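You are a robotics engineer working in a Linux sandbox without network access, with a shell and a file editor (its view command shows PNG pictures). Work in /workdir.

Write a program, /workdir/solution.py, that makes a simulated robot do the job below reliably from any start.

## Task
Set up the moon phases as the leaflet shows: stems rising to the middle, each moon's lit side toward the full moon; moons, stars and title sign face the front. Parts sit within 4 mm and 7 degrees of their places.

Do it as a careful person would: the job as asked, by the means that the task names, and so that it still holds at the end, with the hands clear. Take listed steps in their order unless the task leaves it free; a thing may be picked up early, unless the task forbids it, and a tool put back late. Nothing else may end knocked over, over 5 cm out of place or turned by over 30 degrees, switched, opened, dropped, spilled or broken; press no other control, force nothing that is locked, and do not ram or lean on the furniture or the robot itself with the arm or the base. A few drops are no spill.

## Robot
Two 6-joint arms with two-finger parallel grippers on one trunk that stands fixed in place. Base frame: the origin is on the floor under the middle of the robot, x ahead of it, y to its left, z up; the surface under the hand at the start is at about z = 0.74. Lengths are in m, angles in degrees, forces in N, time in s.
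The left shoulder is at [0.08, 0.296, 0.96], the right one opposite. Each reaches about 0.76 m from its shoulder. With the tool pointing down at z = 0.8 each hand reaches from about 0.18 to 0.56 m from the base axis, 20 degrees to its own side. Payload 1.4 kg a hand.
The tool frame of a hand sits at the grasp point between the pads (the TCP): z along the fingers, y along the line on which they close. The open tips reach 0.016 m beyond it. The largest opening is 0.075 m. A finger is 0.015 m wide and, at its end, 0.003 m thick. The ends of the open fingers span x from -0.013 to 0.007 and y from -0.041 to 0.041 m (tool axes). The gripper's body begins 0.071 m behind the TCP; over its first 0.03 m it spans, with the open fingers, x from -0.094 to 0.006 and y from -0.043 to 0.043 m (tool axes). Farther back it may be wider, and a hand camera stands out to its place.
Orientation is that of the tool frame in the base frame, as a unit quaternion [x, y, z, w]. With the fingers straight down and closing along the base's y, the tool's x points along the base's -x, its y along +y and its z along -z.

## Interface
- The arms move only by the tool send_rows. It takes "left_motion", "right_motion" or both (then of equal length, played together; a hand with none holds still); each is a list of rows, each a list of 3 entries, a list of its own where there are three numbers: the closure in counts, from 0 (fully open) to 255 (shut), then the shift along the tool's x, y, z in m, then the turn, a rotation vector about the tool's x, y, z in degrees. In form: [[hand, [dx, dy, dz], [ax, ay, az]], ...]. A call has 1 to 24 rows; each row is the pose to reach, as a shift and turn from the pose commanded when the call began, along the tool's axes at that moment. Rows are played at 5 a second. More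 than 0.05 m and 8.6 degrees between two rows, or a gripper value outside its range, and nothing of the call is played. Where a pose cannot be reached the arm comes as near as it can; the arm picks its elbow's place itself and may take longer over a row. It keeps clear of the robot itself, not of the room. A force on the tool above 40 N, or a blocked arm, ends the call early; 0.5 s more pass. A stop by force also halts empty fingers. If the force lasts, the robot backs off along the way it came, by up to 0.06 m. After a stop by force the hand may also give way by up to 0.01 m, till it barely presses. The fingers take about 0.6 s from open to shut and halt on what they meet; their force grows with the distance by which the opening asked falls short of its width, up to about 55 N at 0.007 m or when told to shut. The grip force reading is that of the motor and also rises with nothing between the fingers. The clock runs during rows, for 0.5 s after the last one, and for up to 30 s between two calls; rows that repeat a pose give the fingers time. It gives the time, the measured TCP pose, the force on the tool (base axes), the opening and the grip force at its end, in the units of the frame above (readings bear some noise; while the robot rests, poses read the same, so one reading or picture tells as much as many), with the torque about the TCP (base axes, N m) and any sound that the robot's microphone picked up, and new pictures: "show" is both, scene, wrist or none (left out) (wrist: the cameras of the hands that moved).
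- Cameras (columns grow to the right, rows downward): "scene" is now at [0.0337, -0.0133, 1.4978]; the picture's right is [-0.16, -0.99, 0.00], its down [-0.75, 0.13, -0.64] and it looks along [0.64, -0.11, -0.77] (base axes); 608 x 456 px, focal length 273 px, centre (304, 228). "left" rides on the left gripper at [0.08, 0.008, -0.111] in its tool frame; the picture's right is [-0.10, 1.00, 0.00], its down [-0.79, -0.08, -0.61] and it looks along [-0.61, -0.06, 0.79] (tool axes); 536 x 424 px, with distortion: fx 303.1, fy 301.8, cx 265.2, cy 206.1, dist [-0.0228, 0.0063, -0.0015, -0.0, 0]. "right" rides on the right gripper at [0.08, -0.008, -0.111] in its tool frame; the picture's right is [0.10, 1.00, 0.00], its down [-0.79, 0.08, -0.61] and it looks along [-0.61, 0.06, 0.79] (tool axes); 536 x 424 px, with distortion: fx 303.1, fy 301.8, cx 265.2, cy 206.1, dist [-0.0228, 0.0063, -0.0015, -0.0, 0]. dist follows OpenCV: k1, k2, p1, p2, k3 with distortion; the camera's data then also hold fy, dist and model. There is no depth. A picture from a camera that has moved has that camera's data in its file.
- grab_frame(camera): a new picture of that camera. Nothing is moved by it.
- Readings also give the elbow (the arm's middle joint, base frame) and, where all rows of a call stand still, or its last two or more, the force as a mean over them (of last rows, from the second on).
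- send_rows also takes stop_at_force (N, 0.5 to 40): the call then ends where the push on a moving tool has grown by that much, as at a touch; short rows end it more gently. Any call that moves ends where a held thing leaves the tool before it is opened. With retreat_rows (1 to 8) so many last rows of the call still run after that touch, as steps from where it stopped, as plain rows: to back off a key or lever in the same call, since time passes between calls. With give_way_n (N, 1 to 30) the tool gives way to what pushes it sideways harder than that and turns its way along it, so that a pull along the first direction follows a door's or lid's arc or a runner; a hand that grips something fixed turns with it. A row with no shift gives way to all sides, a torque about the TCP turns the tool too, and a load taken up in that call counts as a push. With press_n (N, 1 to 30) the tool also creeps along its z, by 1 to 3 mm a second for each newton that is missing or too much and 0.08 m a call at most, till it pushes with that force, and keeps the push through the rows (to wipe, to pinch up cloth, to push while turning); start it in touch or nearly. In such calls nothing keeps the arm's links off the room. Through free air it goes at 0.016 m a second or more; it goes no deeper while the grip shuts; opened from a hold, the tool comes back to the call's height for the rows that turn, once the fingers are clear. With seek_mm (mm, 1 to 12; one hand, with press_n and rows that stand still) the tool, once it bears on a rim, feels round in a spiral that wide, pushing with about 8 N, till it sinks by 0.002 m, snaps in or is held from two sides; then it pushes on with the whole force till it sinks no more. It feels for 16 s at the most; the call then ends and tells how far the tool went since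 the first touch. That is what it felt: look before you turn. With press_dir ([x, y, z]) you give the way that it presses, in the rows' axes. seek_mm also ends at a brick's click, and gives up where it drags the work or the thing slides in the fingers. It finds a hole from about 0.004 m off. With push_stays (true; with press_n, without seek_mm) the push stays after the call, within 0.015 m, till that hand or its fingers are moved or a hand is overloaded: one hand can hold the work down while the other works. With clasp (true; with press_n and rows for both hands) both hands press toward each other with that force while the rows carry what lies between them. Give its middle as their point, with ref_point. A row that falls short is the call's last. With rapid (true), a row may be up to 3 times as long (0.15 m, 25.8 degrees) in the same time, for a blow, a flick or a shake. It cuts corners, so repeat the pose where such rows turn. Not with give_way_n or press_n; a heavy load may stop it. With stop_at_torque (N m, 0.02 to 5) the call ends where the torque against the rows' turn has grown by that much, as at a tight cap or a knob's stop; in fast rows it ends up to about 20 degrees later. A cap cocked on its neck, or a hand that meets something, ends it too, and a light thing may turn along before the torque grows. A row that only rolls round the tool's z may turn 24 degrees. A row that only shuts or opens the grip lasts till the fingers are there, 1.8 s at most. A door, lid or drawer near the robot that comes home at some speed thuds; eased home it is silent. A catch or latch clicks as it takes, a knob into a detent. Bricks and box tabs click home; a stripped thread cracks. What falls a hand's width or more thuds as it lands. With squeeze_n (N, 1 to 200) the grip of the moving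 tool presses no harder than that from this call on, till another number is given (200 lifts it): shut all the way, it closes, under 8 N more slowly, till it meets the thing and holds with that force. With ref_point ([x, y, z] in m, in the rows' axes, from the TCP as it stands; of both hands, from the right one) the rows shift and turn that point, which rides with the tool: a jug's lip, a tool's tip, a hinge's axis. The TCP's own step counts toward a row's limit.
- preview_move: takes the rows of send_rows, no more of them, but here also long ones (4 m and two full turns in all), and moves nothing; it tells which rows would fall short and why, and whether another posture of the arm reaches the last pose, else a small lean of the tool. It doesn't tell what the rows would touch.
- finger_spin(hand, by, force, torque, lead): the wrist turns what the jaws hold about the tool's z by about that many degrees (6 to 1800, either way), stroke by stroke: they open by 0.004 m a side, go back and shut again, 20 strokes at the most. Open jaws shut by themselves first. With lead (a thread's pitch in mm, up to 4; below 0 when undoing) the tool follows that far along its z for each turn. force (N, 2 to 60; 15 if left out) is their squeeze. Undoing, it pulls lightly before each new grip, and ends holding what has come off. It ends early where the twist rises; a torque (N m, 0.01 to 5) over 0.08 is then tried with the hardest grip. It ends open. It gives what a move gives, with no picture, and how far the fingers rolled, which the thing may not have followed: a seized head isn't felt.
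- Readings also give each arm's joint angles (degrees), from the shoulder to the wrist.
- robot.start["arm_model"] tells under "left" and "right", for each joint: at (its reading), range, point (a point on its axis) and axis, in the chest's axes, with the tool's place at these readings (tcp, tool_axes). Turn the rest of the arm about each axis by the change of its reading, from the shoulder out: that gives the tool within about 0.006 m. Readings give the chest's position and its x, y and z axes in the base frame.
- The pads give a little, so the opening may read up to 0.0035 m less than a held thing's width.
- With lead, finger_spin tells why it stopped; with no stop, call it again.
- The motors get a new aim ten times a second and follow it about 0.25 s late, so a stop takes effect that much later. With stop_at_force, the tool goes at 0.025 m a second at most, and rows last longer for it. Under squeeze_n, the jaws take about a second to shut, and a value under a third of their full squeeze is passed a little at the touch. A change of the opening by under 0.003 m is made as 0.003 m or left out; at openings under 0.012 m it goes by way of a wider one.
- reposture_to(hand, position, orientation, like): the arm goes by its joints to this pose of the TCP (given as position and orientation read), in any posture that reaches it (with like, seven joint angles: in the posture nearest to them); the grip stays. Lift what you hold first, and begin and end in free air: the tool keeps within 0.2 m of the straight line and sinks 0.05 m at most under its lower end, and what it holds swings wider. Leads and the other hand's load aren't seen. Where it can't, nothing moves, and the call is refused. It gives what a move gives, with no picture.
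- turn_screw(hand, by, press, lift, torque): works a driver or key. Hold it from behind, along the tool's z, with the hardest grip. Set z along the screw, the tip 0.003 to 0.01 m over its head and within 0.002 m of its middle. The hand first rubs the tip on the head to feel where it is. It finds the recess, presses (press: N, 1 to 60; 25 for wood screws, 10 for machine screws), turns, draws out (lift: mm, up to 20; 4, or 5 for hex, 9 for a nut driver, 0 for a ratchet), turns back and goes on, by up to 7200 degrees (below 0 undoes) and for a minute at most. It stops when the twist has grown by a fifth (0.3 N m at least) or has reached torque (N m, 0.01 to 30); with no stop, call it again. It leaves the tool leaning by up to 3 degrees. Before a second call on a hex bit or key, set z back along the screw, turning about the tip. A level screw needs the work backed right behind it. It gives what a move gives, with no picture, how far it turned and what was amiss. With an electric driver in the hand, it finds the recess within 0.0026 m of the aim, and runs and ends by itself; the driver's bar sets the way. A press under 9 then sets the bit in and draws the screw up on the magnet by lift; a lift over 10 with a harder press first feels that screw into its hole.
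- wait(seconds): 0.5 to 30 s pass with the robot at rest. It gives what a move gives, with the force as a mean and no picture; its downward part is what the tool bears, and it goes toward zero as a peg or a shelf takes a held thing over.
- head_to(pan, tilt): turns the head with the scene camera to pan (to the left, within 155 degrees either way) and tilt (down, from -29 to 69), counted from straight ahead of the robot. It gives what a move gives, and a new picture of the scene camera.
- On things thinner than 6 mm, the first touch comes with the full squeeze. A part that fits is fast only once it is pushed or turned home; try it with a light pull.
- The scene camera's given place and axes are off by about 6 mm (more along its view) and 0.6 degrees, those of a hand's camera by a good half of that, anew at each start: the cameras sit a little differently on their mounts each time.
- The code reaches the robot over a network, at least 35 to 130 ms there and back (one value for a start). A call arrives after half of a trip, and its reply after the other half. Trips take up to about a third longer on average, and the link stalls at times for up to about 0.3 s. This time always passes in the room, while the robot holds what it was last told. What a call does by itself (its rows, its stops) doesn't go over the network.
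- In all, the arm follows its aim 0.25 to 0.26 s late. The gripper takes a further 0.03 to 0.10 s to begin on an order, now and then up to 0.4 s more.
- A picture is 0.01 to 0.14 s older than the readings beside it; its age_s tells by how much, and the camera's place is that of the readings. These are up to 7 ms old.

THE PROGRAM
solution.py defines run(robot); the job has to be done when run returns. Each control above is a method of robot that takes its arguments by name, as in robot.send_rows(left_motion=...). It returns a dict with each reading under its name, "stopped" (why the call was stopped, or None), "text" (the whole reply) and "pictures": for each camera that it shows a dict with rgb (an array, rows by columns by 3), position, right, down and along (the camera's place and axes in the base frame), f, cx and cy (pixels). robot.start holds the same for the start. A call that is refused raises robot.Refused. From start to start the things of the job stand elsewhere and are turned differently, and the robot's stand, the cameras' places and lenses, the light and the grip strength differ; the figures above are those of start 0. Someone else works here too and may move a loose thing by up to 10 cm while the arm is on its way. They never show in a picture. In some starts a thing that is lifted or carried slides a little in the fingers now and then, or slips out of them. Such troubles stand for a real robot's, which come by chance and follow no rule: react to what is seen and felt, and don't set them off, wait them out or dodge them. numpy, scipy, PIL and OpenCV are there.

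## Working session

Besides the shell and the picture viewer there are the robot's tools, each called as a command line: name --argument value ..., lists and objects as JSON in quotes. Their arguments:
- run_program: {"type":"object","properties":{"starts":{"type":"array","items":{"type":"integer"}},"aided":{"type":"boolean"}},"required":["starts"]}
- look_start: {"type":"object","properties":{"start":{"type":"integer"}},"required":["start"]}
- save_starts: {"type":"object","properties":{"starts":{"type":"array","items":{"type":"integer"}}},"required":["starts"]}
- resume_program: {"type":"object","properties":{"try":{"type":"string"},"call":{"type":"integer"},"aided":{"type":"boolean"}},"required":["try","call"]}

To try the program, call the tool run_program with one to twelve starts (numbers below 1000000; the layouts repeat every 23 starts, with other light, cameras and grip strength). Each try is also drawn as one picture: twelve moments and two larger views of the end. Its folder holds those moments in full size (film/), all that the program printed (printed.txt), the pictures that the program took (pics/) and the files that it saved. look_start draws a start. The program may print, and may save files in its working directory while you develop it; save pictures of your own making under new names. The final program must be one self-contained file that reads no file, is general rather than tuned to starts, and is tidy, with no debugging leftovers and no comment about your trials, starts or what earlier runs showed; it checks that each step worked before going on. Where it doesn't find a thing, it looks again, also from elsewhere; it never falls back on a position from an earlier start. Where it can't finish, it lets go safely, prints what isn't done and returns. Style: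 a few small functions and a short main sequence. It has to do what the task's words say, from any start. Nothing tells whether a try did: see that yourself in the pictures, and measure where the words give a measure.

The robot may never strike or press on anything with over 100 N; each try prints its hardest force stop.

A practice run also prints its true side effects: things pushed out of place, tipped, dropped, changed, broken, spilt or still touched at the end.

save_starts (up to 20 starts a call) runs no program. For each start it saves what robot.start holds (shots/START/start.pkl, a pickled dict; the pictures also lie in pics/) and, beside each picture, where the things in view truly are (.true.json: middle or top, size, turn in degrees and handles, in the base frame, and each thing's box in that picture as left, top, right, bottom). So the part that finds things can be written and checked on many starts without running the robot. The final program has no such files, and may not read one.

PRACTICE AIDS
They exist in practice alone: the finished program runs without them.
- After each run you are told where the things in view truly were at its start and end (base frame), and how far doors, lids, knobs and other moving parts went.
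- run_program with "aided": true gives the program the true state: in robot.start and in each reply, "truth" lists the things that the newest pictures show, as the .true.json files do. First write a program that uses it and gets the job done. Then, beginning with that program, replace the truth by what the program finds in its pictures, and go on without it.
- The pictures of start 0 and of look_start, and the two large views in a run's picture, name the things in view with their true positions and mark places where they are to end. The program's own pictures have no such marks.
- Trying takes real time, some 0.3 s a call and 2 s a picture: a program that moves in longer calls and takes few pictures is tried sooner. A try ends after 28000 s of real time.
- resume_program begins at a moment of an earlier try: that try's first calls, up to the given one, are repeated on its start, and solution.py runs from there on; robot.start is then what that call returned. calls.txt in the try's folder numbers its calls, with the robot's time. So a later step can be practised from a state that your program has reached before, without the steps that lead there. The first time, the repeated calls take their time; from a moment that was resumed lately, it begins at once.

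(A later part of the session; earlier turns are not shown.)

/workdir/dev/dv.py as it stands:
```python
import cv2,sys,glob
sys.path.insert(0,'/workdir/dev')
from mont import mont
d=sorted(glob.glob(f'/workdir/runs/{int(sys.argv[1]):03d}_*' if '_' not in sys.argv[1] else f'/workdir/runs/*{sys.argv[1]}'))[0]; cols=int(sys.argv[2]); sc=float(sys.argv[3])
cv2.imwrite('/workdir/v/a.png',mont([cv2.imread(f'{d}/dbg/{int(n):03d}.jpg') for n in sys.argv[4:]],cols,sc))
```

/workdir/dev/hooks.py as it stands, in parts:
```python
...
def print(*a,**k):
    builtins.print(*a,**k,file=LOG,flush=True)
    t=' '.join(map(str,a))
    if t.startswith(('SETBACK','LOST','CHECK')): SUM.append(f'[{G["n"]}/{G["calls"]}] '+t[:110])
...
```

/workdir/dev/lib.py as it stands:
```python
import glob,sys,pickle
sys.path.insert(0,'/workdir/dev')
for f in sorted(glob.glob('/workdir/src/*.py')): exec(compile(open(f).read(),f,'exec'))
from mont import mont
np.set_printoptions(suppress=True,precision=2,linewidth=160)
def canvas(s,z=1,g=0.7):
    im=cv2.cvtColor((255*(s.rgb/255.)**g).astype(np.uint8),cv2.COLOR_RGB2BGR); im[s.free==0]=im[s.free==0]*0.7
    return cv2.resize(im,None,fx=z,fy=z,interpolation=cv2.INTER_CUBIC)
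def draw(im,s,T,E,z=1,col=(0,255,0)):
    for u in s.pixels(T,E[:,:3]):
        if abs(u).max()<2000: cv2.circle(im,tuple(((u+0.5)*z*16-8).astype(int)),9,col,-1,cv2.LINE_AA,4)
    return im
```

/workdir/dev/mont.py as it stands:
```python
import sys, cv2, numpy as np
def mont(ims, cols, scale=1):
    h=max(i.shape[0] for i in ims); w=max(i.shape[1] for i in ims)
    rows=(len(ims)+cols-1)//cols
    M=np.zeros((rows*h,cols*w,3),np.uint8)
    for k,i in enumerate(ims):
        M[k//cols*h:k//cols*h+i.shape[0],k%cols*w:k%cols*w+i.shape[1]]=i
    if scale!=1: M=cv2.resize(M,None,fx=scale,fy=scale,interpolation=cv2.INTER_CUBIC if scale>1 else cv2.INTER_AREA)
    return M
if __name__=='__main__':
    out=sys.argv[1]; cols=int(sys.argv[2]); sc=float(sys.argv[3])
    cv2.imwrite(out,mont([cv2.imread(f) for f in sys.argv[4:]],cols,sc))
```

```bash
cd /workdir && for r in 048_start18 048_start26 059_start21 059_start22 059_start3 060_start12; do echo == $r; grep -B8 " ends " runs/$r/dbg/log.txt | grep -v "stand q\|merits\| hand " >/dev/null; sed -n '/PART.*title sign/,$p' runs/$r/dbg/log.txt | grep " align \| slot \| ends " | awk '/ align /{a=$0;next} {if(a){print a; a=""}; print}' | head -24 | sed 's/  */ /g; s/^ \[[0-9]*\] r//' | tr '\n' '|' | sed 's/|/\n/g' | awk '{printf "%s%s", $0, (/ends/?"\n":" ")}'; done; sed -n '/^class Sign/,/^class /p' src/c_things.py
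```

```text
== 048_start18
 align [-0.3 0.3 -0.2 0.1 -0.3 -0.2]  slot [-1.1 1. 0.7 11.9 0.7 -0.1]  slot [ 2.8 1.2 2.2 12.5 2.8 0.6]  slot [ 1.7 0.5 1.6 13.1 2. 0.8]  slot [-2.2 -0.7 1. 12.1 -1.3 -0.4]  slot [ 2.2 0.6 0.4 13.4 0.8 0.7]  slot [ 0.4 1.1 -0.6 13.3 -0. 0.2]  ends [-49.16 1.79 7.42 50.84 2.25 7.3 ]
 align [-0.4 0.6 -0.2 0.2 0.1 -0. ]  slot [-1.1 1.1 1.2 12. 1. -0.1]  slot [ 2.4 1.4 2.2 12.3 2.5 0.5]  slot [ 1.7 0.6 1.8 12.8 2.1 0.5]  slot [-2.4 -0.9 1.1 12. -1.3 -0.7]  slot [ 1.8 0.8 0.7 13.4 0.9 0.7]  slot [ 0.5 1. -0.8 13.2 0. 0.2]  ends [-49.08 1.7 7.16 50.92 2.16 7.3 ]
 align [-0.7 -0.2 -1.9 0.2 0.5 -0.3]  slot [-0.6 0.2 -2.8 11.6 1. -0.2]  slot [ 1.8 0.6 -2.4 11.9 2.8 0.3]  slot [-0.6 -1. -3.4 12.2 2.3 0.4]  slot [-2.9 -1.5 -4. 11.9 -1.3 -0. ]  slot [ 0.8 1.3 -5.8 12.9 1.4 0.5]  slot [-1.9 -0.3 -5.9 12.1 0.9 0.4]  ends [-49.95 0.99 2.8 50.05 0.87 3.11]
== 048_start26
 align [ 0.2 -0.2 0.7 -0.3 -0.3 0.2]  slot [ 1.1 0.7 -2.3 11.5 -1. 0.2]  slot [-1.1 -1.7 -2.5 10.8 -3.2 0.1]  slot [-1.2 -1.5 -3.8 12. -1.7 -0.3]  slot [ 0.7 1.4 -5.2 12.9 2.2 -0.1]  slot [-1.8 -2.1 -2.6 11.7 -1.7 -0.2]  slot [-0.4 -0.3 -5.3 12.5 -0. -0.2]  ends [-50.15 0.96 2.99 49.85 0.65 2.98]
== 059_start21
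 align [-0.4 -0.8 -0. 0.2 0.1 0.1]  slot [-1. -0.2 -3.8 11.9 1.1 -0.2]  slot [ 1.1 0.6 -2.6 12.2 3. 0.3]  slot [ 0.1 -0.1 -2.9 12.5 2.7 0.2]  slot [-2.6 -1.3 -3.8 12.2 -1.4 -0.2]  slot [ 0.5 1.3 -5.8 13.2 1.5 0.1]  slot [-1.7 -0.2 -5.5 12.6 1. 0. ]  ends [-49.72 1.02 2.77 50.28 0.75 3.67]
== 059_start22
 align [ 0.3 0. -0. 0.5 0.6 0. ]  slot [-1.2 -0.2 -2.3 11.8 1.1 0. ]  slot [ 1.5 0.3 -1.6 12.3 2.9 0.1]  slot [-0.2 -0.6 -1.9 12.7 2.3 0.2]  slot [-4. -1. -3.1 12.1 -1.5 -0.3]  slot [ 0.1 1.2 -5.2 13.4 1.4 -0.1]  slot [-2.7 -0.3 -5.8 12.5 0.8 -0.1]  ends [-50.78 1.57 4.02 49.22 0.51 4.14]
== 059_start3
 align [-0. 0.5 1.3 -0.2 0.6 0.4]  slot [ 0.3 -0. -0.1 11.7 -0.6 0.2]  slot [-1.9 -2.3 -2.9 11.4 -3. -0.2]  slot [-2. -2. -4.3 12.5 -1.8 -0.5]  slot [-0.5 1.3 -4.2 12.9 2.4 -0.1]  slot [-2.5 -2.5 -2.6 11.8 -1.4 -0.3]  slot [-1. -0.1 -5.5 12.6 -0.1 -0.2]  ends [-49.56 0.76 3.48 50.44 0.6 3.47]
== 060_start12
 align [ 1. -0.6 -0.3 -0.2 -1.1 0.3]  slot [-1.2 2.4 2.1 12.3 0.8 -0.4]  slot [ 7.2 4.7 2.6 13.2 1.8 0.1]  slot [ 4.8 3.5 2.7 14.1 1.2 0.3]  slot [-3.9 1.5 0. 13.7 -1.3 -0.4]  slot [ 0.9 2. 2.3 13.8 1.2 0.6]  slot [-0.3 1.9 0.7 13.9 -0.1 0.1]  ends [-50.38 2.79 7.33 49.6 3.17 9.41]
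 align [-2.5 -0.6 -1.3 -0.9 -0.4 -0. ]  slot [-0.2 1.3 1.7 11.9 0.9 -0.1]  slot [ 6.6 4.2 2.7 12.5 2.6 0.1]  slot [ 5.7 3.4 2.1 13.4 1.4 0.4]  slot [ 1. 3.2 -1. 13.6 -2. -0.5]  slot [ 5.3 3.5 1. 13.7 0.6 0.3]  slot [ 3.4 3.6 -0. 13.9 -0.5 -0.3]  ends [-43.61 5.18 9.32 56.29 3.74 13.63]
 align [ 0.1 -0.2 -0.2 -0.4 -0.2 0.3]  slot [-0. 0.9 -4. 11.7 0.8 0.1]  slot [11.3 1.4 -4.3 11.9 1.4 0.3]  slot [ 9.9 -1.9 -4.9 12.3 0.5 0.2]  slot [-7.3 -3.3 -5.9 12. -0.6 -0.2]  slot [ 6.1 -0.8 -4.3 12.4 1. 0.6]  slot [ 3.1 -0.6 -6. 12.8 -0.3 -0.3]  ends [-44.81 1.53 2.23 55.17 0.07 2. ]
class Sign(Thing):
    """It goes in leaning to the front, so that the gripper's body clears the moons."""
    lean = 12
    period, depth, middle, size, play = 360, 0.008, 0.014, (0.1, 0.004, 0.028), [0.001, 0.0005, 0.0003, 3, 0.2, 0.5]

    def __init__(self):
        super().__init__("title sign")
        self.points = lattice(span(-0.05, 0.05, 0.005), (-0.002, 0.002), (0, 0.014, 0.028))
        self.solids = [lattice((-0.05, 0.05), (-0.002, 0.002), (0, 0.028))]
        self.cores = [faces_of(lattice((-0.049, 0.049), (-0.0015, 0.0015), (0.001, 0.027)))]
        self.grips = grips(0.004, [0.027], (0, 180), range(0, 31, 5), (-0.02, 0, 0.02))
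        self.passing_grips = passing_grips(0.028, (-0.04, 0.04), (90, -90), 0.002, shift(z=0.014) @ turn("y", 90))

    def edges(self, eye, low=0.0):
        edges = box(eye, self.size, 0.003)
        return edges[edges[:, 2] >= low]


HOLE_Y, SLOT_Y, STAND_TOP = 0.010, -0.021, 0.026
STEMS = [(0.116, 0, (0, 1)), (0.094, 0.05, (1, 0)), (0.094, -0.05, (1, 1)), (0.072, 0.1, (-1, 0)),
         (0.072, -0.1, (-1, 1)), (0.05, 0.15, (0, -1)), (0.05, -0.15, (-1, -1))]
STARS = [(-0.195, (0, 0)), (0.195, (1, -1))]
MOONS = [("full moon", -1), ("gibbous moon", -0.5), ("half moon", 0), ("crescent moon", 0.5)]
# The robot's own plate and shoulders, and the room's door beside the table.
FIXTURES = [lattice((0.11, 0.135, 0.16), span(-0.42, 0.42, 0.015), (0.8, 0.85, 0.9)),
            lattice((0.11, 0.14), span(-0.15, 0.15, 0.015), (0.93, 0.96)),
            *[hole(0.06, y, z, 0.07)[:, :3] for y in (-0.3, 0.3) for z in span(0.92, 1.1, 0.03)],
            lattice(span(0.0, 0.24, 0.03), [-0.53], span(0.75, 1.3, 0.03))]


class Kit:
```

```bash
cd /workdir && sed -n '1,/^class Sign/p' src/c_things.py | head -135; sed -n '/^class Kit/,$p' src/c_things.py; tail -3 runs/060_start12/calls.txt; sed -n 1566,1568p runs/060_start12/calls.txt
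```

```text
# ---------------------------------------------------------------- the things of the kit

class Thing:
    """Something that stands on the table, rests on another thing or rides in a hand."""
    lean = 0

    def __init__(self, name):
        self.name, self.on, self.local, self.stem = name, None, None, None
        self.passing, self.last_seen, self.seats, self.tried, self.failed = False, None, [], [], []

    def misgiving(self, arm, grip):
        """A penalty for a grip like one that has failed on this thing."""
        return 0.3 * sum(other is arm and norm(between(grip, used) * [100, 100, 100, 4, 4, 4]) < 1 for other, used in self.failed)

    def lose(self):
        self.last_seen, self.on, self.local, self.passing = self.pose, None, None, False

    @property
    def pose(self):
        return self.local if self.on is None else self.on.pose @ self.local

    @property
    def known(self):
        return self.local is not None and getattr(self.on, "known", True)


class Board(Thing):
    """The stand, a rack or the slotted block; marks are the edges of its holes and slots."""

    def __init__(self, name, size, marks=()):
        super().__init__(name)
        self.size, self.marks = size, list(marks)
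        self.points = lattice(*[span(-s / 2, s / 2, 0.008) for s in size[:2]], size[2:])

    def edges(self, eye):
        return np.vstack([box(eye, self.size)] + self.marks)


def cylinder(radius, low, high):
    return np.vstack([hole(0, 0, z, radius)[:, :3] for z in (low, high)])


def grips(width, heights, yaws, tilts, offsets=(0,)):
    """Ways to hold a part 10 mm behind the fingertips: the tool's pose in the part's frame, and the width."""
    return [(shift(x, 0, z) @ hand(yaw, tilt) @ shift(z=-0.006), width)
            for x, z, yaw, tilt in itertools.product(offsets, heights, yaws, tilts)]


def passing_grips(width, heights, yaws, depth, frame=np.eye(4)):
    """Ways to take a lying part at one end with the very fingertips, only to pass it to the other hand."""
    tilts = [side * tilt for side in (1, -1) for tilt in range(60, 121, 10)]
    return [(frame @ T @ shift(z=depth - 0.01), width) for T, _ in grips(width, heights, yaws, tilts)]


class Stem(Thing):
    period, depth, play = 0, 0.018, [0.0003, 0.0003, 0.0003, 2, 2, 0.01]

    def __init__(self, length):
        super().__init__(f"{length * 1000:.0f} mm stem")
        self.length, self.middle = length, length / 2
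        self.points = lattice((-0.003, 0.003), (-0.003, 0.003), span(0, length, 0.005))
        self.solids = [cylinder(0.004, 0, length)]
        self.cores = [faces_of(cylinder(0.0032, 0.001, length - 0.001))]
        heights = [z for z in (length - 0.012, length - 0.028, length - 0.044) if z > 0.035]
        self.grips = grips(0.008, heights, [0], range(15, 61, 5))
        self.passing_grips = passing_grips(0.008, np.arange(0.009, length / 2 - 0.012, 0.016), range(0, 360, 10), 0.004)

    def edges(self, eye, low=0.0):
        if isinstance(self.on, Arm) and not self.passing:
            return rod(eye, 0.004, low, max(low + 0.004, inv(self.local)[2, 3] - 0.012), foot=low == 0, step=0.002)
        return rod(eye, 0.004, low, self.length, foot=low == 0, top=True)


class Star(Thing):
    period, depth, middle, play = 180, 0.018, 0.040, [0.0003, 0.0003, 0.0003, 2, 2, 5]

    def __init__(self):
        super().__init__("star")
        angles, radii = np.radians(90 + 36 * np.arange(10)), np.tile([0.0158, 0.007], 5)
        self.outline = np.c_[radii * np.cos(angles), np.zeros(10), self.middle + radii * np.sin(angles)]
        self.solids = [np.vstack([self.outline + [0, y, 0] for y in (-0.004, 0.004)]),
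                       cylinder(0.004, 0, 0.03)]
        self.cores = [faces_of(np.vstack([self.outline[np.array([1, 3, 5, 7, 9, tip])] * 0.9 + [0, y, self.middle / 10]
                                          for y in (-0.0035, 0.0035)])) for tip in range(0, 10, 2)]
        self.cores.append(faces_of(cylinder(0.0032, 0.001, 0.03)))
        self.points = np.vstack([self.solids[0], lattice((-0.003, 0.003), (-0.003, 0.003), span(0, 0.03, 0.005))])
        self.grips = (grips(0.008, [self.middle + 0.002, self.middle + 0.007], (0, 180), range(0, 56, 5))
                      + grips(0.030, [self.middle + 0.005], (90, -90), range(15, 56, 5)))
        self.passing_grips = passing_grips(0.008, [0.008], range(0, 360, 10), 0.004)

    def edges(self, eye, low=0.0):
        near = np.array([0, 0.004 * np.sign(eye[1]), 0])
        edges = [rod(eye, 0.004, low, 0.029, foot=low == 0)]
        after = np.roll(self.outline, -1, 0)
        facing = (np.cross([0, 1, 0], after - self.outline) * (eye - after)).sum(1) > 0
        for i, (a, b) in enumerate(zip(self.outline, after)):
            edges.append(line(a + near, b + near, 0.002))
            if facing[i]:
                edges.append(line(a - near, b - near, 0.002))
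            if facing[i] or facing[i - 1]:
                edges.append(line(a - near, a + near, 0.0015))
        edges = np.vstack(edges)
        on_pin = (abs(edges[:, 0]) < 0.004) & (abs(edges[:, 2] - 0.0325) < 0.003)
        return unhidden(edges[~on_pin], eye, [(np.eye(4), faces) for faces in self.cores])


class Moon(Thing):
    """terminator is where the lit part begins, in radii along x: -1 for the full moon."""
    depth, middle, radius, play = 0.0125, 0.037, 0.022, [0.0015, 0.0015, 0.0003, 1.5, 2, 5]

    def __init__(self, name, terminator):
        super().__init__(name)
        self.terminator, self.period = terminator, 180 if terminator == -1 else 360
        rim = self.rim(np.arange(0, 360, 15), 0)[:, :3]
        self.solids = [np.vstack([rim + [0, y, 0] for y in (-0.0045, 0.0045)]),
                       cylinder(0.007, 0, 0.016)]
        self.cores = [faces_of(np.vstack([self.rim(np.arange(0, 360, 20), y, 0.0212)[:, :3] for y in (-0.0026, 0.0026)])),
                      faces_of(cylinder(0.0062, 0.0005, 0.016))]
        inner = lattice(span(-0.012, 0.012, 0.008), (-0.0045, 0.0045), self.middle + span(-0.012, 0.012, 0.008))
        self.points = np.vstack(self.solids + [inner])
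        self.grips = (grips(0.009, [self.middle + 0.01, self.middle + 0.017], (0, 180), range(0, 56, 5))
                      + grips(0.044, [self.middle], (90, -90), range(15, 56, 5)))
        self.passing_grips = passing_grips(0.014, [0.006], range(0, 360, 10), 0.007)

    def rim(self, degrees, y, radius=radius):
        return arc(np.array([0, y, self.middle]), radius, degrees, v=(0, 0, 1))

    def edges(self, eye, low=0.0):
        near, angles = np.sign(eye[1]), np.arange(-68, 249, 8)
        outward = np.c_[np.cos(np.radians(angles)), np.zeros(len(angles)), np.sin(np.radians(angles))]
        facing = outward @ (eye - [0, 0, self.middle]) > self.radius
        lit = (outward[:, 0] > 0) | (self.terminator == -1)
        edges = [rod(eye, 0.007, 0, 0.012, foot=True, step=0.002), self.rim(angles[facing], -0.003 * near),
class Kit:
    """All things and where they are believed to be. A part's place is its goal in the stand's frame."""

    def __init__(self):
        slot = [line((-0.0505, SLOT_Y + y, STAND_TOP), (0.0505, SLOT_Y + y, STAND_TOP), 0.005) for y in (-0.0023, 0.0023)]
        slot += [line((x, SLOT_Y - 0.001, STAND_TOP), (x, SLOT_Y + 0.001, STAND_TOP), 0.0004) for x in (-0.0505, 0.0505)]
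        holes = [hole(x, HOLE_Y, STAND_TOP - 0.0015, 0.0043) for x in [s[1] for s in STEMS] + [s[0] for s in STARS]]
        self.stand = Board("stand", (0.43, 0.064, STAND_TOP), slot + holes)
        self.stem_rack = Board("stem rack", (0.15, 0.185, 0.018), [
            hole(x, y - 0.0025, 0.0172, 0.0046) for x, y in lattice((-0.055, 0, 0.055), (-0.065, 0, 0.065))])
        self.moon_rack = Board("moon rack", (0.15, 0.22, 0.014))
        self.block = Board("slotted block", (0.12, 0.032, 0.014))
        self.leaflet = Thing("leaflet")
        self.boards = [self.stand, self.stem_rack, self.moon_rack, self.block]
        self.stems, self.stars, self.moons, self.sign = [], [], [], Sign()
        for length, x, cell in STEMS:
            self.stems.append(self.racked(Stem(length), x, cell))
            moon = Moon(*MOONS[round(abs(x) / 0.05)])
            moon.stem = self.stems[-1]
            moon.place = moon.stem.place @ upright(0, 0, length - Moon.depth, 180 * (x > 0))
            self.moons.append(moon)
        self.stars = [self.racked(Star(), x, cell) for x, cell in STARS]
        self.sign.on, self.sign.local = self.block, shift(z=0.006)
        self.sign.place = shift(0, SLOT_Y, STAND_TOP - Sign.depth)
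        self.parts = self.stems + self.moons + self.stars + [self.sign]

    def racked(self, part, x, cell):
        part.on, part.local = self.stem_rack, shift(0.055 * cell[0], 0.065 * cell[1] - 0.0025, 0.004)
        part.place = shift(x, HOLE_Y, STAND_TOP - part.depth)
        return part

    def but(self, *parts):
        return [part for part in self.parts if part not in parts]

    def emptied(self, board):
        """Whether all the parts that began on a board have left it."""
        own = [part for part in self.parts if part.seats and part.seats[0][0] is board]
        return bool(own) and all(part.on is not board for part in own)

    def model(self, board):
        """Edge model of a board with the parts that are on it."""
        parts = [p for p in self.parts if p.on is board]
        cores = [(p.local, faces) for p in parts for faces in p.cores]

        def edges(eye):
            found = [moved(p.local, p.edges(put(inv(p.local), eye), board.size[2] - p.local[2, 3] + 0.002)) for p in parts]
            return unhidden(np.vstack([board.edges(eye)] + found), eye, cores)
        return edges

    def cloud(self, *skip):
        """Points on all that a hand must keep clear of."""
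        things = [t for t in self.boards + self.parts + [self.leaflet] if t not in skip and t.known]
        return np.vstack([put(t.pose, t.points) for t in things] + FIXTURES)
2495 3932.0 s grab_frame
2496 3932.1 s preview_move
2497 3933.8 s send_rows
1566 2300.6 s grab_frame
1567 2301.7 s preview_move
1568 2301.8 s preview_move
```

```bash
cd /workdir && sed -n '540,625p' runs/060_start12/dbg/log.txt | grep -v "stand q\|merits" | sed 's/  */ /g' | cut -c1-100
```

```text
 [284] r hand [0.56 0.8 0.49] 146.0 [ 0.1 -0. 0.5 0.2 -0.2 -0.5]
 [284] r align [ 0.1 -0.2 -0.2 -0.4 -0.2 0.3]
 [284] r slot [-0. 0.9 -4. 11.7 0.8 0.1]
 [284] r slot [11.3 1.4 -4.3 11.9 1.4 0.3]
 [284] r slot [ 9.9 -1.9 -4.9 12.3 0.5 0.2]
 [284] r slot [-7.3 -3.3 -5.9 12. -0.6 -0.2]
 [284] r slot [ 6.1 -0.8 -4.3 12.4 1. 0.6]
 [284] r slot [ 3.1 -0.6 -6. 12.8 -0.3 -0.3]
 [286] r hand [0.36 0.84 0.5 ] 87.0 [ 0. 0. 0.1 0. -0. -0. ]
 ends [-44.81 1.53 2.23 55.17 0.07 2. ]
 [288] r hand [0.45 0.54 0.46] 174.0 [ 0.2 0.2 0. 0.2 -0.3 -0. ]
 [288] r align [ 10.7 -1.9 -25. -1.8 5.5 0.6]
 [290] r hand [0.56 0.51 0.5 ] 174.0 [-0.2 -0.1 0.2 -0.2 0. 0.1]
 [290] r align [ 1.3 -2.7 -33. -1.3 -3.2 -1.2]
 [292] r hand [0.6 0.54 0.56] 174.0 [ 0.3 0.3 -0.4 0. -0.1 0.2]
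 [292] r align [ 2.3 -1.7 -33.3 0.2 -1.5 -0. ]
 [294] r hand [0.56 0.58 0.62] 174.0 [ 0.5 -0.3 -1. -0.1 -0. -0.1]
 [294] r align [ -1.2 0.1 -29.2 0.1 0. 0.7]
 [296] r hand [0.6 0.43 0.65] 174.0 [-0. -0.1 -0.5 -0.1 0.1 0. ]
 [296] r align [ -0.9 1.2 -31.8 -0.1 0. 0.5]
 [296] r slot [-0.6 0.7 -3.1 11.9 1. -0. ]
 [296] r slot [16.8 -0.9 -6. 11.6 0.8 -0. ]
 [296] r slot [ 8.4 -6. -7. 11.6 0.5 0.1]
 [296] r slot [-15.6 -3.8 -6.5 12. 0.7 0.2]
 [296] r slot [ 13.6 -5.4 -10.5 11.6 0. 0. ]
 [296] r slot [ 0.8 -7.2 -14.4 11.4 0.4 -0. ]
 [298] r hand [0.36 0.48 0.68] 119.0 [ 0.1 0.1 -0.2 0. 0. -0. ]
 ends [-51.46 -8.72 -5.77 48.52 -8.19 -7.71]
 [300] r hand [0.37 0.47 0.65] 174.0 [-0.2 0.3 -0.9 0. 0.1 0.1]
SETBACK (unseen in align)
 [302] r hand [0.45 0.56 0.64] 133.0 [-0. 0.5 -0.7 0.1 0.1 0.1]
 [302] r align [ 3. -8.3 17.5 -1. -0.9 -0.7]
 [304] r hand [0.5 0.48 0.64] 147.0 [-0.5 -0.4 1. -0.1 0. -0.1]
 [304] r align [-1.9 -0.7 -2.8 0. -0.2 0.8]
 [306] r hand [0.41 0.45 0.65] 144.0 [ 0.5 -1.6 3.3 -0.5 -0.4 0.1]
SETBACK (unseen in align)
SETBACK the title sign does not go in
PART 967 16 title sign
 place 0
 [309] r hand [0.4 0.55 0.67] 145.0 [ 0.6 0. -0.7 -0. -0.1 0. ]
SETBACK (unseen in align)
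 [311] r hand [0.44 0.55 0.67] 135.0 [-0.3 0.4 -0.6 0.1 0.1 0.1]
 [311] r align [ 0.4 -1.4 13.6 -0.3 -0. 0.5]
```

```bash
cd /workdir && python dev/dv.py 060_start12 2 0.6 285 286 287 288 291 292
```

```text
(no output)
```

View /workdir/v/a.png

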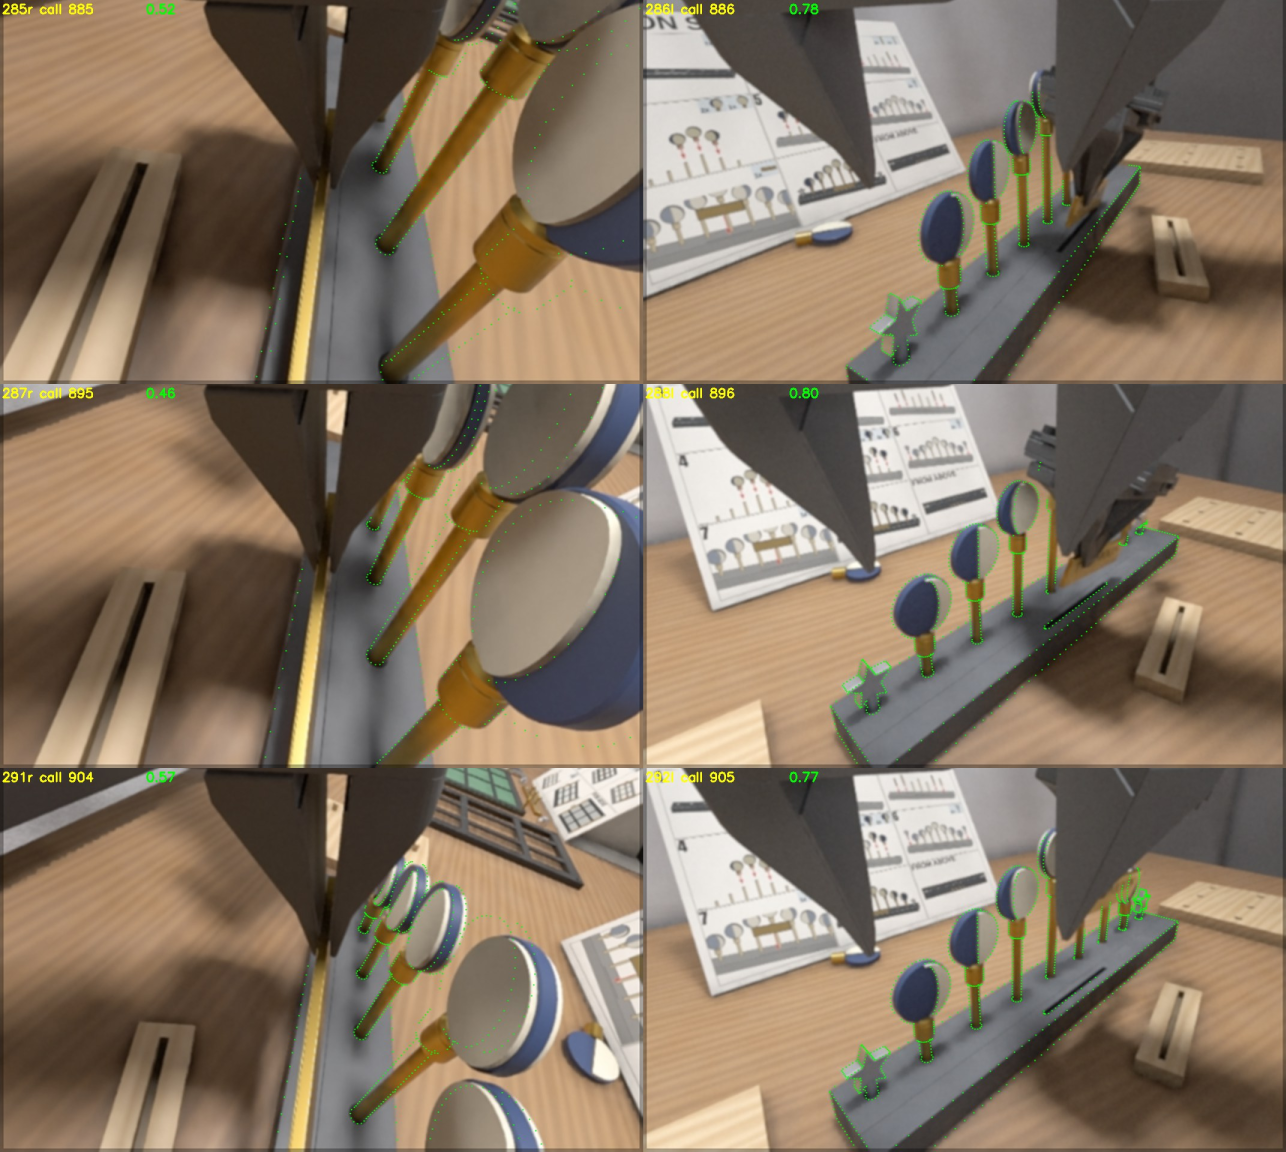

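```bash
cd /workdir && cat > /tmp/m.py <<'E'
import re,glob,numpy as np
for f in sorted(glob.glob('runs/0[3-6]*/dbg/log.txt')):
    part=''; L=open(f).read().split('\n'); out=[]
    for i,l in enumerate(L):
        if l.startswith('PART'): part=' '.join(l.split()[3:])
        if 'merits' in l:
            m=re.findall(r'float64\((-?[\d.]+)\)',l)
            if len(m)==2 and float(m[1])-8>float(m[0]):
                arrs=re.findall(r'array\(\[([^\]]*)\]',l)
                out.append(f"   {part}: {m} {[ [int(float(x)) for x in a.split(',')] for a in arrs]} {l.split(')]')[-1]}")
    if out: print(f.split('/')[1],len(out)); print('\n'.join(re.sub(r' +',' ',o) for o in out[:5]))
E
python /tmp/m.py | head -70; sed -n '/^def votes/,/^def /p;/^def adjust/,/^def /p;/^def share/,/^def /p' src/b_vision.py
```

```text
056_start19 1
 full moon: ['7.0', '41.0'] [[30, 64, 51, 70], [48, 65, 67, 70]] [-5.38 -0.34 1.44]
059_start12 1
 title sign: ['15.0', '27.0'] [[75, 143, 50, 57], [80, 137, 56, 60]] [-0.41 -0.85 1.38]
059_start22 2
 72 mm stem: ['21.0', '31.0'] [[24, 52, 57, 57], [35, 54, 57, 57]] [-1.39 -0.04 0.33]
 star: ['16.0', '27.0'] [[27, 83, 103, 124], [34, 66, 97, 123]] [-0.03 1.29 0.77]
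059_start3 1
 116 mm stem: ['38.0', '57.0'] [[62, 80, 74, 98], [72, 83, 86, 101]] [ 0.27 0.06 -2.18]
060_start12 7
 star: ['15.0', '55.0'] [[43, 119, 107, 127], [67, 82, 104, 129]] [ 0.1 -1.31 2.04]
 title sign: ['-30.0', '-19.0'] [[38, 156, 62, 80], [78, 174, 41, 76]] [ 2.86 0.13 -34.73]
 title sign: ['-50.0', '-2.0'] [[46, 174, 48, 86], [97, 174, 42, 83]] [ 8.42 -0.27 -30.74]
 title sign: ['-36.0', '9.0'] [[60, 174, 46, 83], [105, 174, 41, 75]] [ 2.21 -0.36 -33.67]
 title sign: ['-34.0', '4.0'] [[62, 174, 41, 76], [98, 174, 41, 71]] [ -2.35 0.23 -30.32]
def adjust(terms, spread, x, expected=0, reaches=(8, 5, 3, 2, 2)):
    """Refines shifts and turns x, off by about spread (m and degrees), till edge models lie on their pictures.

    A term is a picture, a model and the model's pose as a function of x. Also gives, for each term, how many
    of its points lie on edges and how many are in view.
    """
    stiffness = np.diag(2 / (spread * np.resize(np.repeat([1, np.pi / 180], 3), len(x))) ** 2)
    for reach in reaches:
        edges = [model(shot.eye(placed(x))) for shot, model, placed in terms]
        found = [find_edges(shot, placed(x), e, reach) for (shot, _, placed), e in zip(terms, edges)]
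        weight = np.concatenate([f[2] for f in found])

        def misses(y):
            return [((shot.pixels(placed(y), e[:, :3]) - f[0]) * f[1]).sum(1)
                    for (shot, _, placed), e, f in zip(terms, edges, found)]
        miss = np.concatenate(misses(x))
        J = np.stack([np.concatenate(misses(x + step)) - miss for step in np.eye(len(x)) * 1e-5], 1) / 1e-5
        for _ in range(4):
            w = weight / (1 + (miss / (0.4 * reach)) ** 2) ** 2
            step = -np.linalg.solve(J.T @ (J * w[:, None]) + stiffness, J.T @ (w * miss) + stiffness @ (x - expected))
            x, miss = x + step, miss + J @ step
    return x, np.array([((f[2] * (abs(miss) < 1)).sum(), f[3].sum()) for f, miss in zip(found, misses(x))])


def share(tally, least=16):
def share(tally, least=16):
    return tally[..., 0] / np.maximum(tally[..., 1], least)


def fit(views, model, T, spread, reaches=(8, 5, 3, 2, 2), start=None, least=16):
def votes(shot, edges, poses):
    """How well the edges lie on the picture's in each of many poses."""
    maps = edge_maps(shot)
    cells = edge_cells(shot, np.eye(4), np.vstack([moved(T, edges) for T in poses])).clip(0, np.array(maps.shape) - 1)
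    return maps[tuple(cells.T)].reshape(len(poses), -1).sum(1)


def slider(shot, reach):
```

```bash
cd /workdir && cat src/f_plan.py | sed -n '1,101p'
```

```text
# ---------------------------------------------------------------- choosing grips


def comfort(arm, poses, gap, cloud, load=None):
    """1 or more where the poses are easy to reach and have room, 0 or less where they cannot be had."""
    score = min(arm.ease(np.array(poses)).min() / 10, 1.3)
    for T in poses:
        if score > 0:
            score = min(score, (arm.clearance(T, gap, cloud, load) + 0.002) / 0.011)
    return score


def blindness(arm, T, spot, cloud):
    """A penalty for a spot that the hand's camera would not see well."""
    camera = T @ arm.mount
    ray = put(inv(camera), spot)
    P = put(inv(camera), cloud)
    share = P @ ray / (ray @ ray)
    ahead = (share > 0) & (share < 1 - 0.02 / norm(ray))
    free = norm(P - share[:, None] * ray, axis=1)[ahead].min(initial=1)
    return max(0, np.degrees(np.arctan2(-ray[1], ray[2])) - 27) / 6 + max(0, 0.012 - free) / 0.012


def near(cloud, T, radius=0.3):
    return cloud[norm(cloud - T[:3, 3], axis=1) < radius]


def way_in(T):
    return [T @ shift(z=-back) for back in (0, 0.02, 0.045)]


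def pick_options(arm, part, grip, width, cloud):
    """The best comfort with which a part can be lifted in this grip, and the part's turn for it."""
    options = []
    for yaw in range(0, 360, 10) if part.period == 0 else [0]:
        T = part.pose @ turn("z", yaw) @ grip
        score = comfort(arm, way_in(T) + [shift(z=0.03) @ T], width + SPARE, cloud)
        if score > 0:
            score *= 1 - 0.5 * min(blindness(arm, T, put(T, [0, 0, 0.02]), cloud), 1)
        options.append((score - 0.002 * abs(joints(arm.side, T)[4:]).sum(), yaw))
    return max(options)


def place_options(arm, part, grip, width, cloud):
    """The best merit with which a part can be set in, and by how much it is then turned from its place."""
    options, place = [], arm.kit.stand.pose @ part.place
    for yaw in [0] if part.lean else range(-180, 180, 10):
        T = place @ turn("z", yaw) @ turn("x", part.lean) @ grip
        over = shift(z=part.depth + 0.015) @ T
        score = comfort(arm, way_in(T) + [over], width + SPARE, cloud)
        if score > 0:
            left = abs(wrap(yaw, part.period)) if part.period else 0
            hidden = blindness(arm, shift(z=part.depth + 0.004) @ T, put(place, [0, 0, part.depth - 0.004]), cloud)
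            score -= min(hidden, 1) + 0.25 * (left > 0) + left / 400 + 0.002 * abs(joints(arm.side, T)[4:]).sum()
        else:
            score = -3 + min(arm.ease(np.array([T, over])).min() / 10, clearance(T, width + SPARE, cloud) / 0.005, 0)
        options.append((score, yaw))
    return max(options)


def plan_transfer(arms, part):
    """The arm, grip, width and turn that take a part to its place most comfortably."""
    kit, best = arms[0].kit, (-3, None)
    cloud = kit.cloud(part)
    here, there = near(cloud, part.pose), near(kit.cloud(part, part.stem), kit.stand.pose @ part.place)
    for arm, (grip, width) in itertools.product(arms, part.grips):
        picking, pick_yaw = pick_options(arm, part, grip, width, here)
        if picking > 0:
            placing = place_options(arm, part, grip, width, there)[0]
            merit = (min(picking, placing) + 0.3 * (picking + placing) - lean_of(grip @ turn("y", 180)) / 150
                     - grip[2, 3] * 2 - part.misgiving(arm, grip))
            if merit > best[0]:
                best = merit, (arm, grip, width, pick_yaw)
    if best[1] is None:
        raise Blocked(f"no grip takes the {part.name} to its place")
    arms[0].merit = best[0]
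    return best[1]


def plan_twist(arms, part, angle):
    """The arm, grip and swing that turn a part in its seat by the angle, or as far toward it as can be."""
    cloud, best = near(arms[0].kit.cloud(part, part.stem), part.pose), (-9, None)
    for arm, (grip, width) in itertools.product(arms, part.grips):
        start = min(comfort(arm, way_in(part.pose @ grip), width + SPARE, cloud), 1)
        hidden = min(blindness(arm, part.pose @ grip, put(part.pose, [0, 0, part.middle]), cloud), 1)
        for total in (angle, angle - part.period * np.sign(angle)):
            score = start
            for swing in span(0, total, 10)[1:]:
                if score > 0:
                    score = min(score, comfort(arm, way_in(part.pose @ turn("z", swing) @ grip), width + SPARE, cloud))
                left = abs(wrap(angle - swing, part.period))
                merit = (score - 0.4 * (left > 1) - left / 90 - abs(swing) / 900 - 0.3 * hidden
                         - lean_of(grip @ turn("y", 180)) / 150 - 5 * width - part.misgiving(arm, grip))
                if score > 0 and left < max(0.9 * abs(angle), 1) and merit > best[0]:
                    best = merit, (arm, grip, width, swing)
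    if best[1] is None:
        raise Blocked(f"no grip turns the {part.name} to the front")
    arms[0].merit = best[0]
    return best[1]
```

```bash
cd /workdir && cat dev/rp.py; sed -n '466,541p' runs/060_start12/dbg/log.txt | grep  "hand \|align\|ends\|merits" | sed 's/np.float64//g; s/array//g; s/  */ /g' | cut -c1-120; python - <<'E'
import cv2,numpy as np
ims=[cv2.imread(f'/workdir/runs/060_start12/dbg/{n}.jpg') for n in (252,266,276,284,286)]
c=[im[200:480,580:900] for im in ims]
cv2.imwrite('/workdir/v/a.png',np.hstack(c))
E
```

```text
exec(open('/workdir/dev/lib.py').read()); exec(open('/workdir/dev/hooks.py').read())
print=builtins.print
def shot_of(run,job,n):
    name,calls,d=job.last; s=object.__new__(Shot); s.__dict__.update(d)
    rgb=cv2.cvtColor(cv2.imread(files(run)[n-1]),cv2.COLOR_BGR2RGB)
    s.rgb=cv2.GaussianBlur(rgb.astype(np.float32),(0,0),0.7); s.free=np.pad(np.ones(np.array(rgb.shape[:2])-6,np.uint8),3); s.likely=np.ones(s.free.shape,np.float32); return s
def files(run):
    num=lambda f:int(os.path.basename(f).split('_')[0])
    return sorted([f for f in glob.glob(f'/workdir/runs/{run}/pics/*t.png') if num(f)>0],key=num)
def load(run,n): return restore(f'/workdir/runs/{run}/dbg/{n:03d}.pkl')
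def pair(run,n):
    """state and both located views for a both_views whose second picture is n"""
    j0=load(run,n-1); s0=shot_of(run,j0,n-1); j=load(run,n); s1=shot_of(run,j,n)
    obs=[a for a in j.arms if a.name==j.last[0]][0]; arm=obs.other
    s0.camera=arm.pose@arm.mount; obs.look=lambda: s1; obs.locate(j.kit.stand)
    return j,arm,[s0,s1]
def crop(s,T,E,z=6,r=45,cols=((0,0,255),)):
    c=s.pixels(T[0],E[0][:,:3]).mean(0).round().astype(int); im=canvas(s,z,0.7)
    for t,e,col in zip(T,E,cols): draw(im,s,t,e,z,col)
    im=np.pad(im,((r*z,r*z),(r*z,r*z),(0,0))); c=np.clip(c,0,[535,423])
    return cv2.rotate(im[c[1]*z:(c[1]+2*r)*z,c[0]*z:(c[0]+2*r)*z],cv2.ROTATE_180)
 merits [(([ 64., 130., 48., 69.]), (3.0)), (([ 50., 174., 35., 72.]), (-50.0))] [ -7.95 1.24 -37.09]
 [256] r hand [0.49 0.7 0.56] 130.0 [-0.2 -0.1 0.3 -0.1 0.2 0. ]
 [256] r align [ 1.1 0.5 10.4 0.2 -4.9 0.2]
 merits [(([ 81., 122., 46., 70.]), (21.0))] [0. 0. 0.]
 [258] r hand [0.66 0.66 0.55] 122.0 [ 0.3 0.1 -0.4 0. -0.2 -0.2]
 [258] r align [ 1. -0.9 -0. -1.3 1. 1.5]
 merits [(([ 96., 132., 44., 64.]), (32.0))] [-0. -0. 0.]
 [260] r hand [0.73 0.69 0.59] 132.0 [-0.1 -0. 0.3 -0. 0.2 -0.1]
 [260] r align [ 1. -0.1 -1.7 -0.4 -1.5 0.2]
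 merits [(([ 93., 133., 49., 73.]), (29.0))] [0. 0. 0.]
 [262] r hand [0.7 0.67 0.57] 133.0 [-0.1 -0. 0.4 -0. 0.1 -0.2]
 [262] r align [-1.2 0.2 -2. -0.4 -0.7 0.2]
 merits [(([ 81., 136., 56., 80.]), (19.0)), (([ 71., 174., 52., 98.]), (-27.0))] [ -6.38 -0.38 -26.99]
 [264] r hand [0.6 0.7 0.58] 136.0 [-0.3 -0.2 0.8 -0.2 0.3 -0.2]
 [264] r align [-2.5 -0.6 -1.3 -0.9 -0.4 -0. ]
 merits [(([42., 77., 57., 77.]), (14.0))] [ 0. -0. 0.]
 [266] r hand [0.54 0.74 0.5 ] 77.0 [ 0.8 0.3 -0.8 0.3 -0.4 -0.3]
 ends [-43.61 5.18 9.32 56.29 3.74 13.63]
 merits [(([ 58., 131., 52., 72.]), (-1.0)), (([ 75., 174., 54., 77.]), (-10.0))] [ -2.54 -0.16 -19.51]
 [268] r hand [0.44 0.73 0.47] 131.0 [-0.2 -0.1 0.5 -0.6 0.6 -0.1]
 [268] r align [ 7.2 -2.5 13. -1.3 -3.5 -1.6]
 merits [(([ 64., 121., 62., 79.]), (16.0)), (([ 80., 160., 67., 86.]), (12.0))] [ -3.64 -0.61 -15.88]
 [270] r hand [0.53 0.78 0.53] 121.0 [-1.3 -0.8 2.8 -0.2 0.4 -0.9]
 [270] r align [-1.9 2.8 0.2 -0.7 -1.6 1.3]
 merits [(([ 67., 121., 53., 73.]), (13.0)), (([ 96., 174., 40., 87.]), (-8.0))] [ -7.19 -1.54 -27.05]
 [272] r hand [0.55 0.73 0.51] 121.0 [-0. -0.1 -0.2 0.3 -0.5 -0. ]
 [272] r align [ 2.1 -0.1 -1.6 0.9 -0.6 -0.5]
 merits [(([ 77., 116., 50., 75.]), (22.0))] [ 0. 0. -0.]
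 [274] r hand [0.66 0.67 0.5 ] 116.0 [ 0.4 0.1 -0.7 0.1 -0.2 -0.1]
 [274] r align [ 2.3 -0.7 1. 0.8 -0.8 0.3]
 merits [(([ 45., 118., 50., 71.]), (-9.0)), (([ 75., 163., 47., 78.]), (-11.0))] [ -9.4 -1.07 -20.37]
 [276] r hand [0.38 0.71 0.56] 118.0 [ 0.3 0.1 -0.2 0.1 -0.1 -0.2]
SETBACK (unseen in align)
 merits [(([ 67., 123., 49., 71.]), (9.0)), (([ 81., 170., 50., 64.]), (3.0))] [ 7.35 -0.78 -22.02]
 [278] r hand [0.55 0.68 0.53] 123.0 [-0. -0. -0.1 -0.1 0. 0. ]
 [278] r align [ 3.4 1.5 9.6 -1. -1.5 -0.3]
 merits [(([ 54., 116., 47., 69.]), (-1.0)), (([ 72., 145., 58., 78.]), (7.0))] [ -6.54 0.2 -12.93]
 [280] r hand [0.5 0.74 0.52] 145.0 [ 0.1 0.1 -0.1 -0. 0.1 0.1]
 [280] r align [ -7.3 -0.1 -11.3 0.2 -1.4 -0.5]
 merits [(([ 80., 148., 75., 99.]), (19.0)), (([ 70., 174., 59., 94.]), (-19.0))] [ 9.85 0.03 -28.02]
 [282] r hand [0.54 0.76 0.47] 148.0 [ 0. 0.1 0.5 0.1 0.1 -0.3]
 [282] r align [-1.3 -0.4 0.7 -1.2 0.4 0.3]
```

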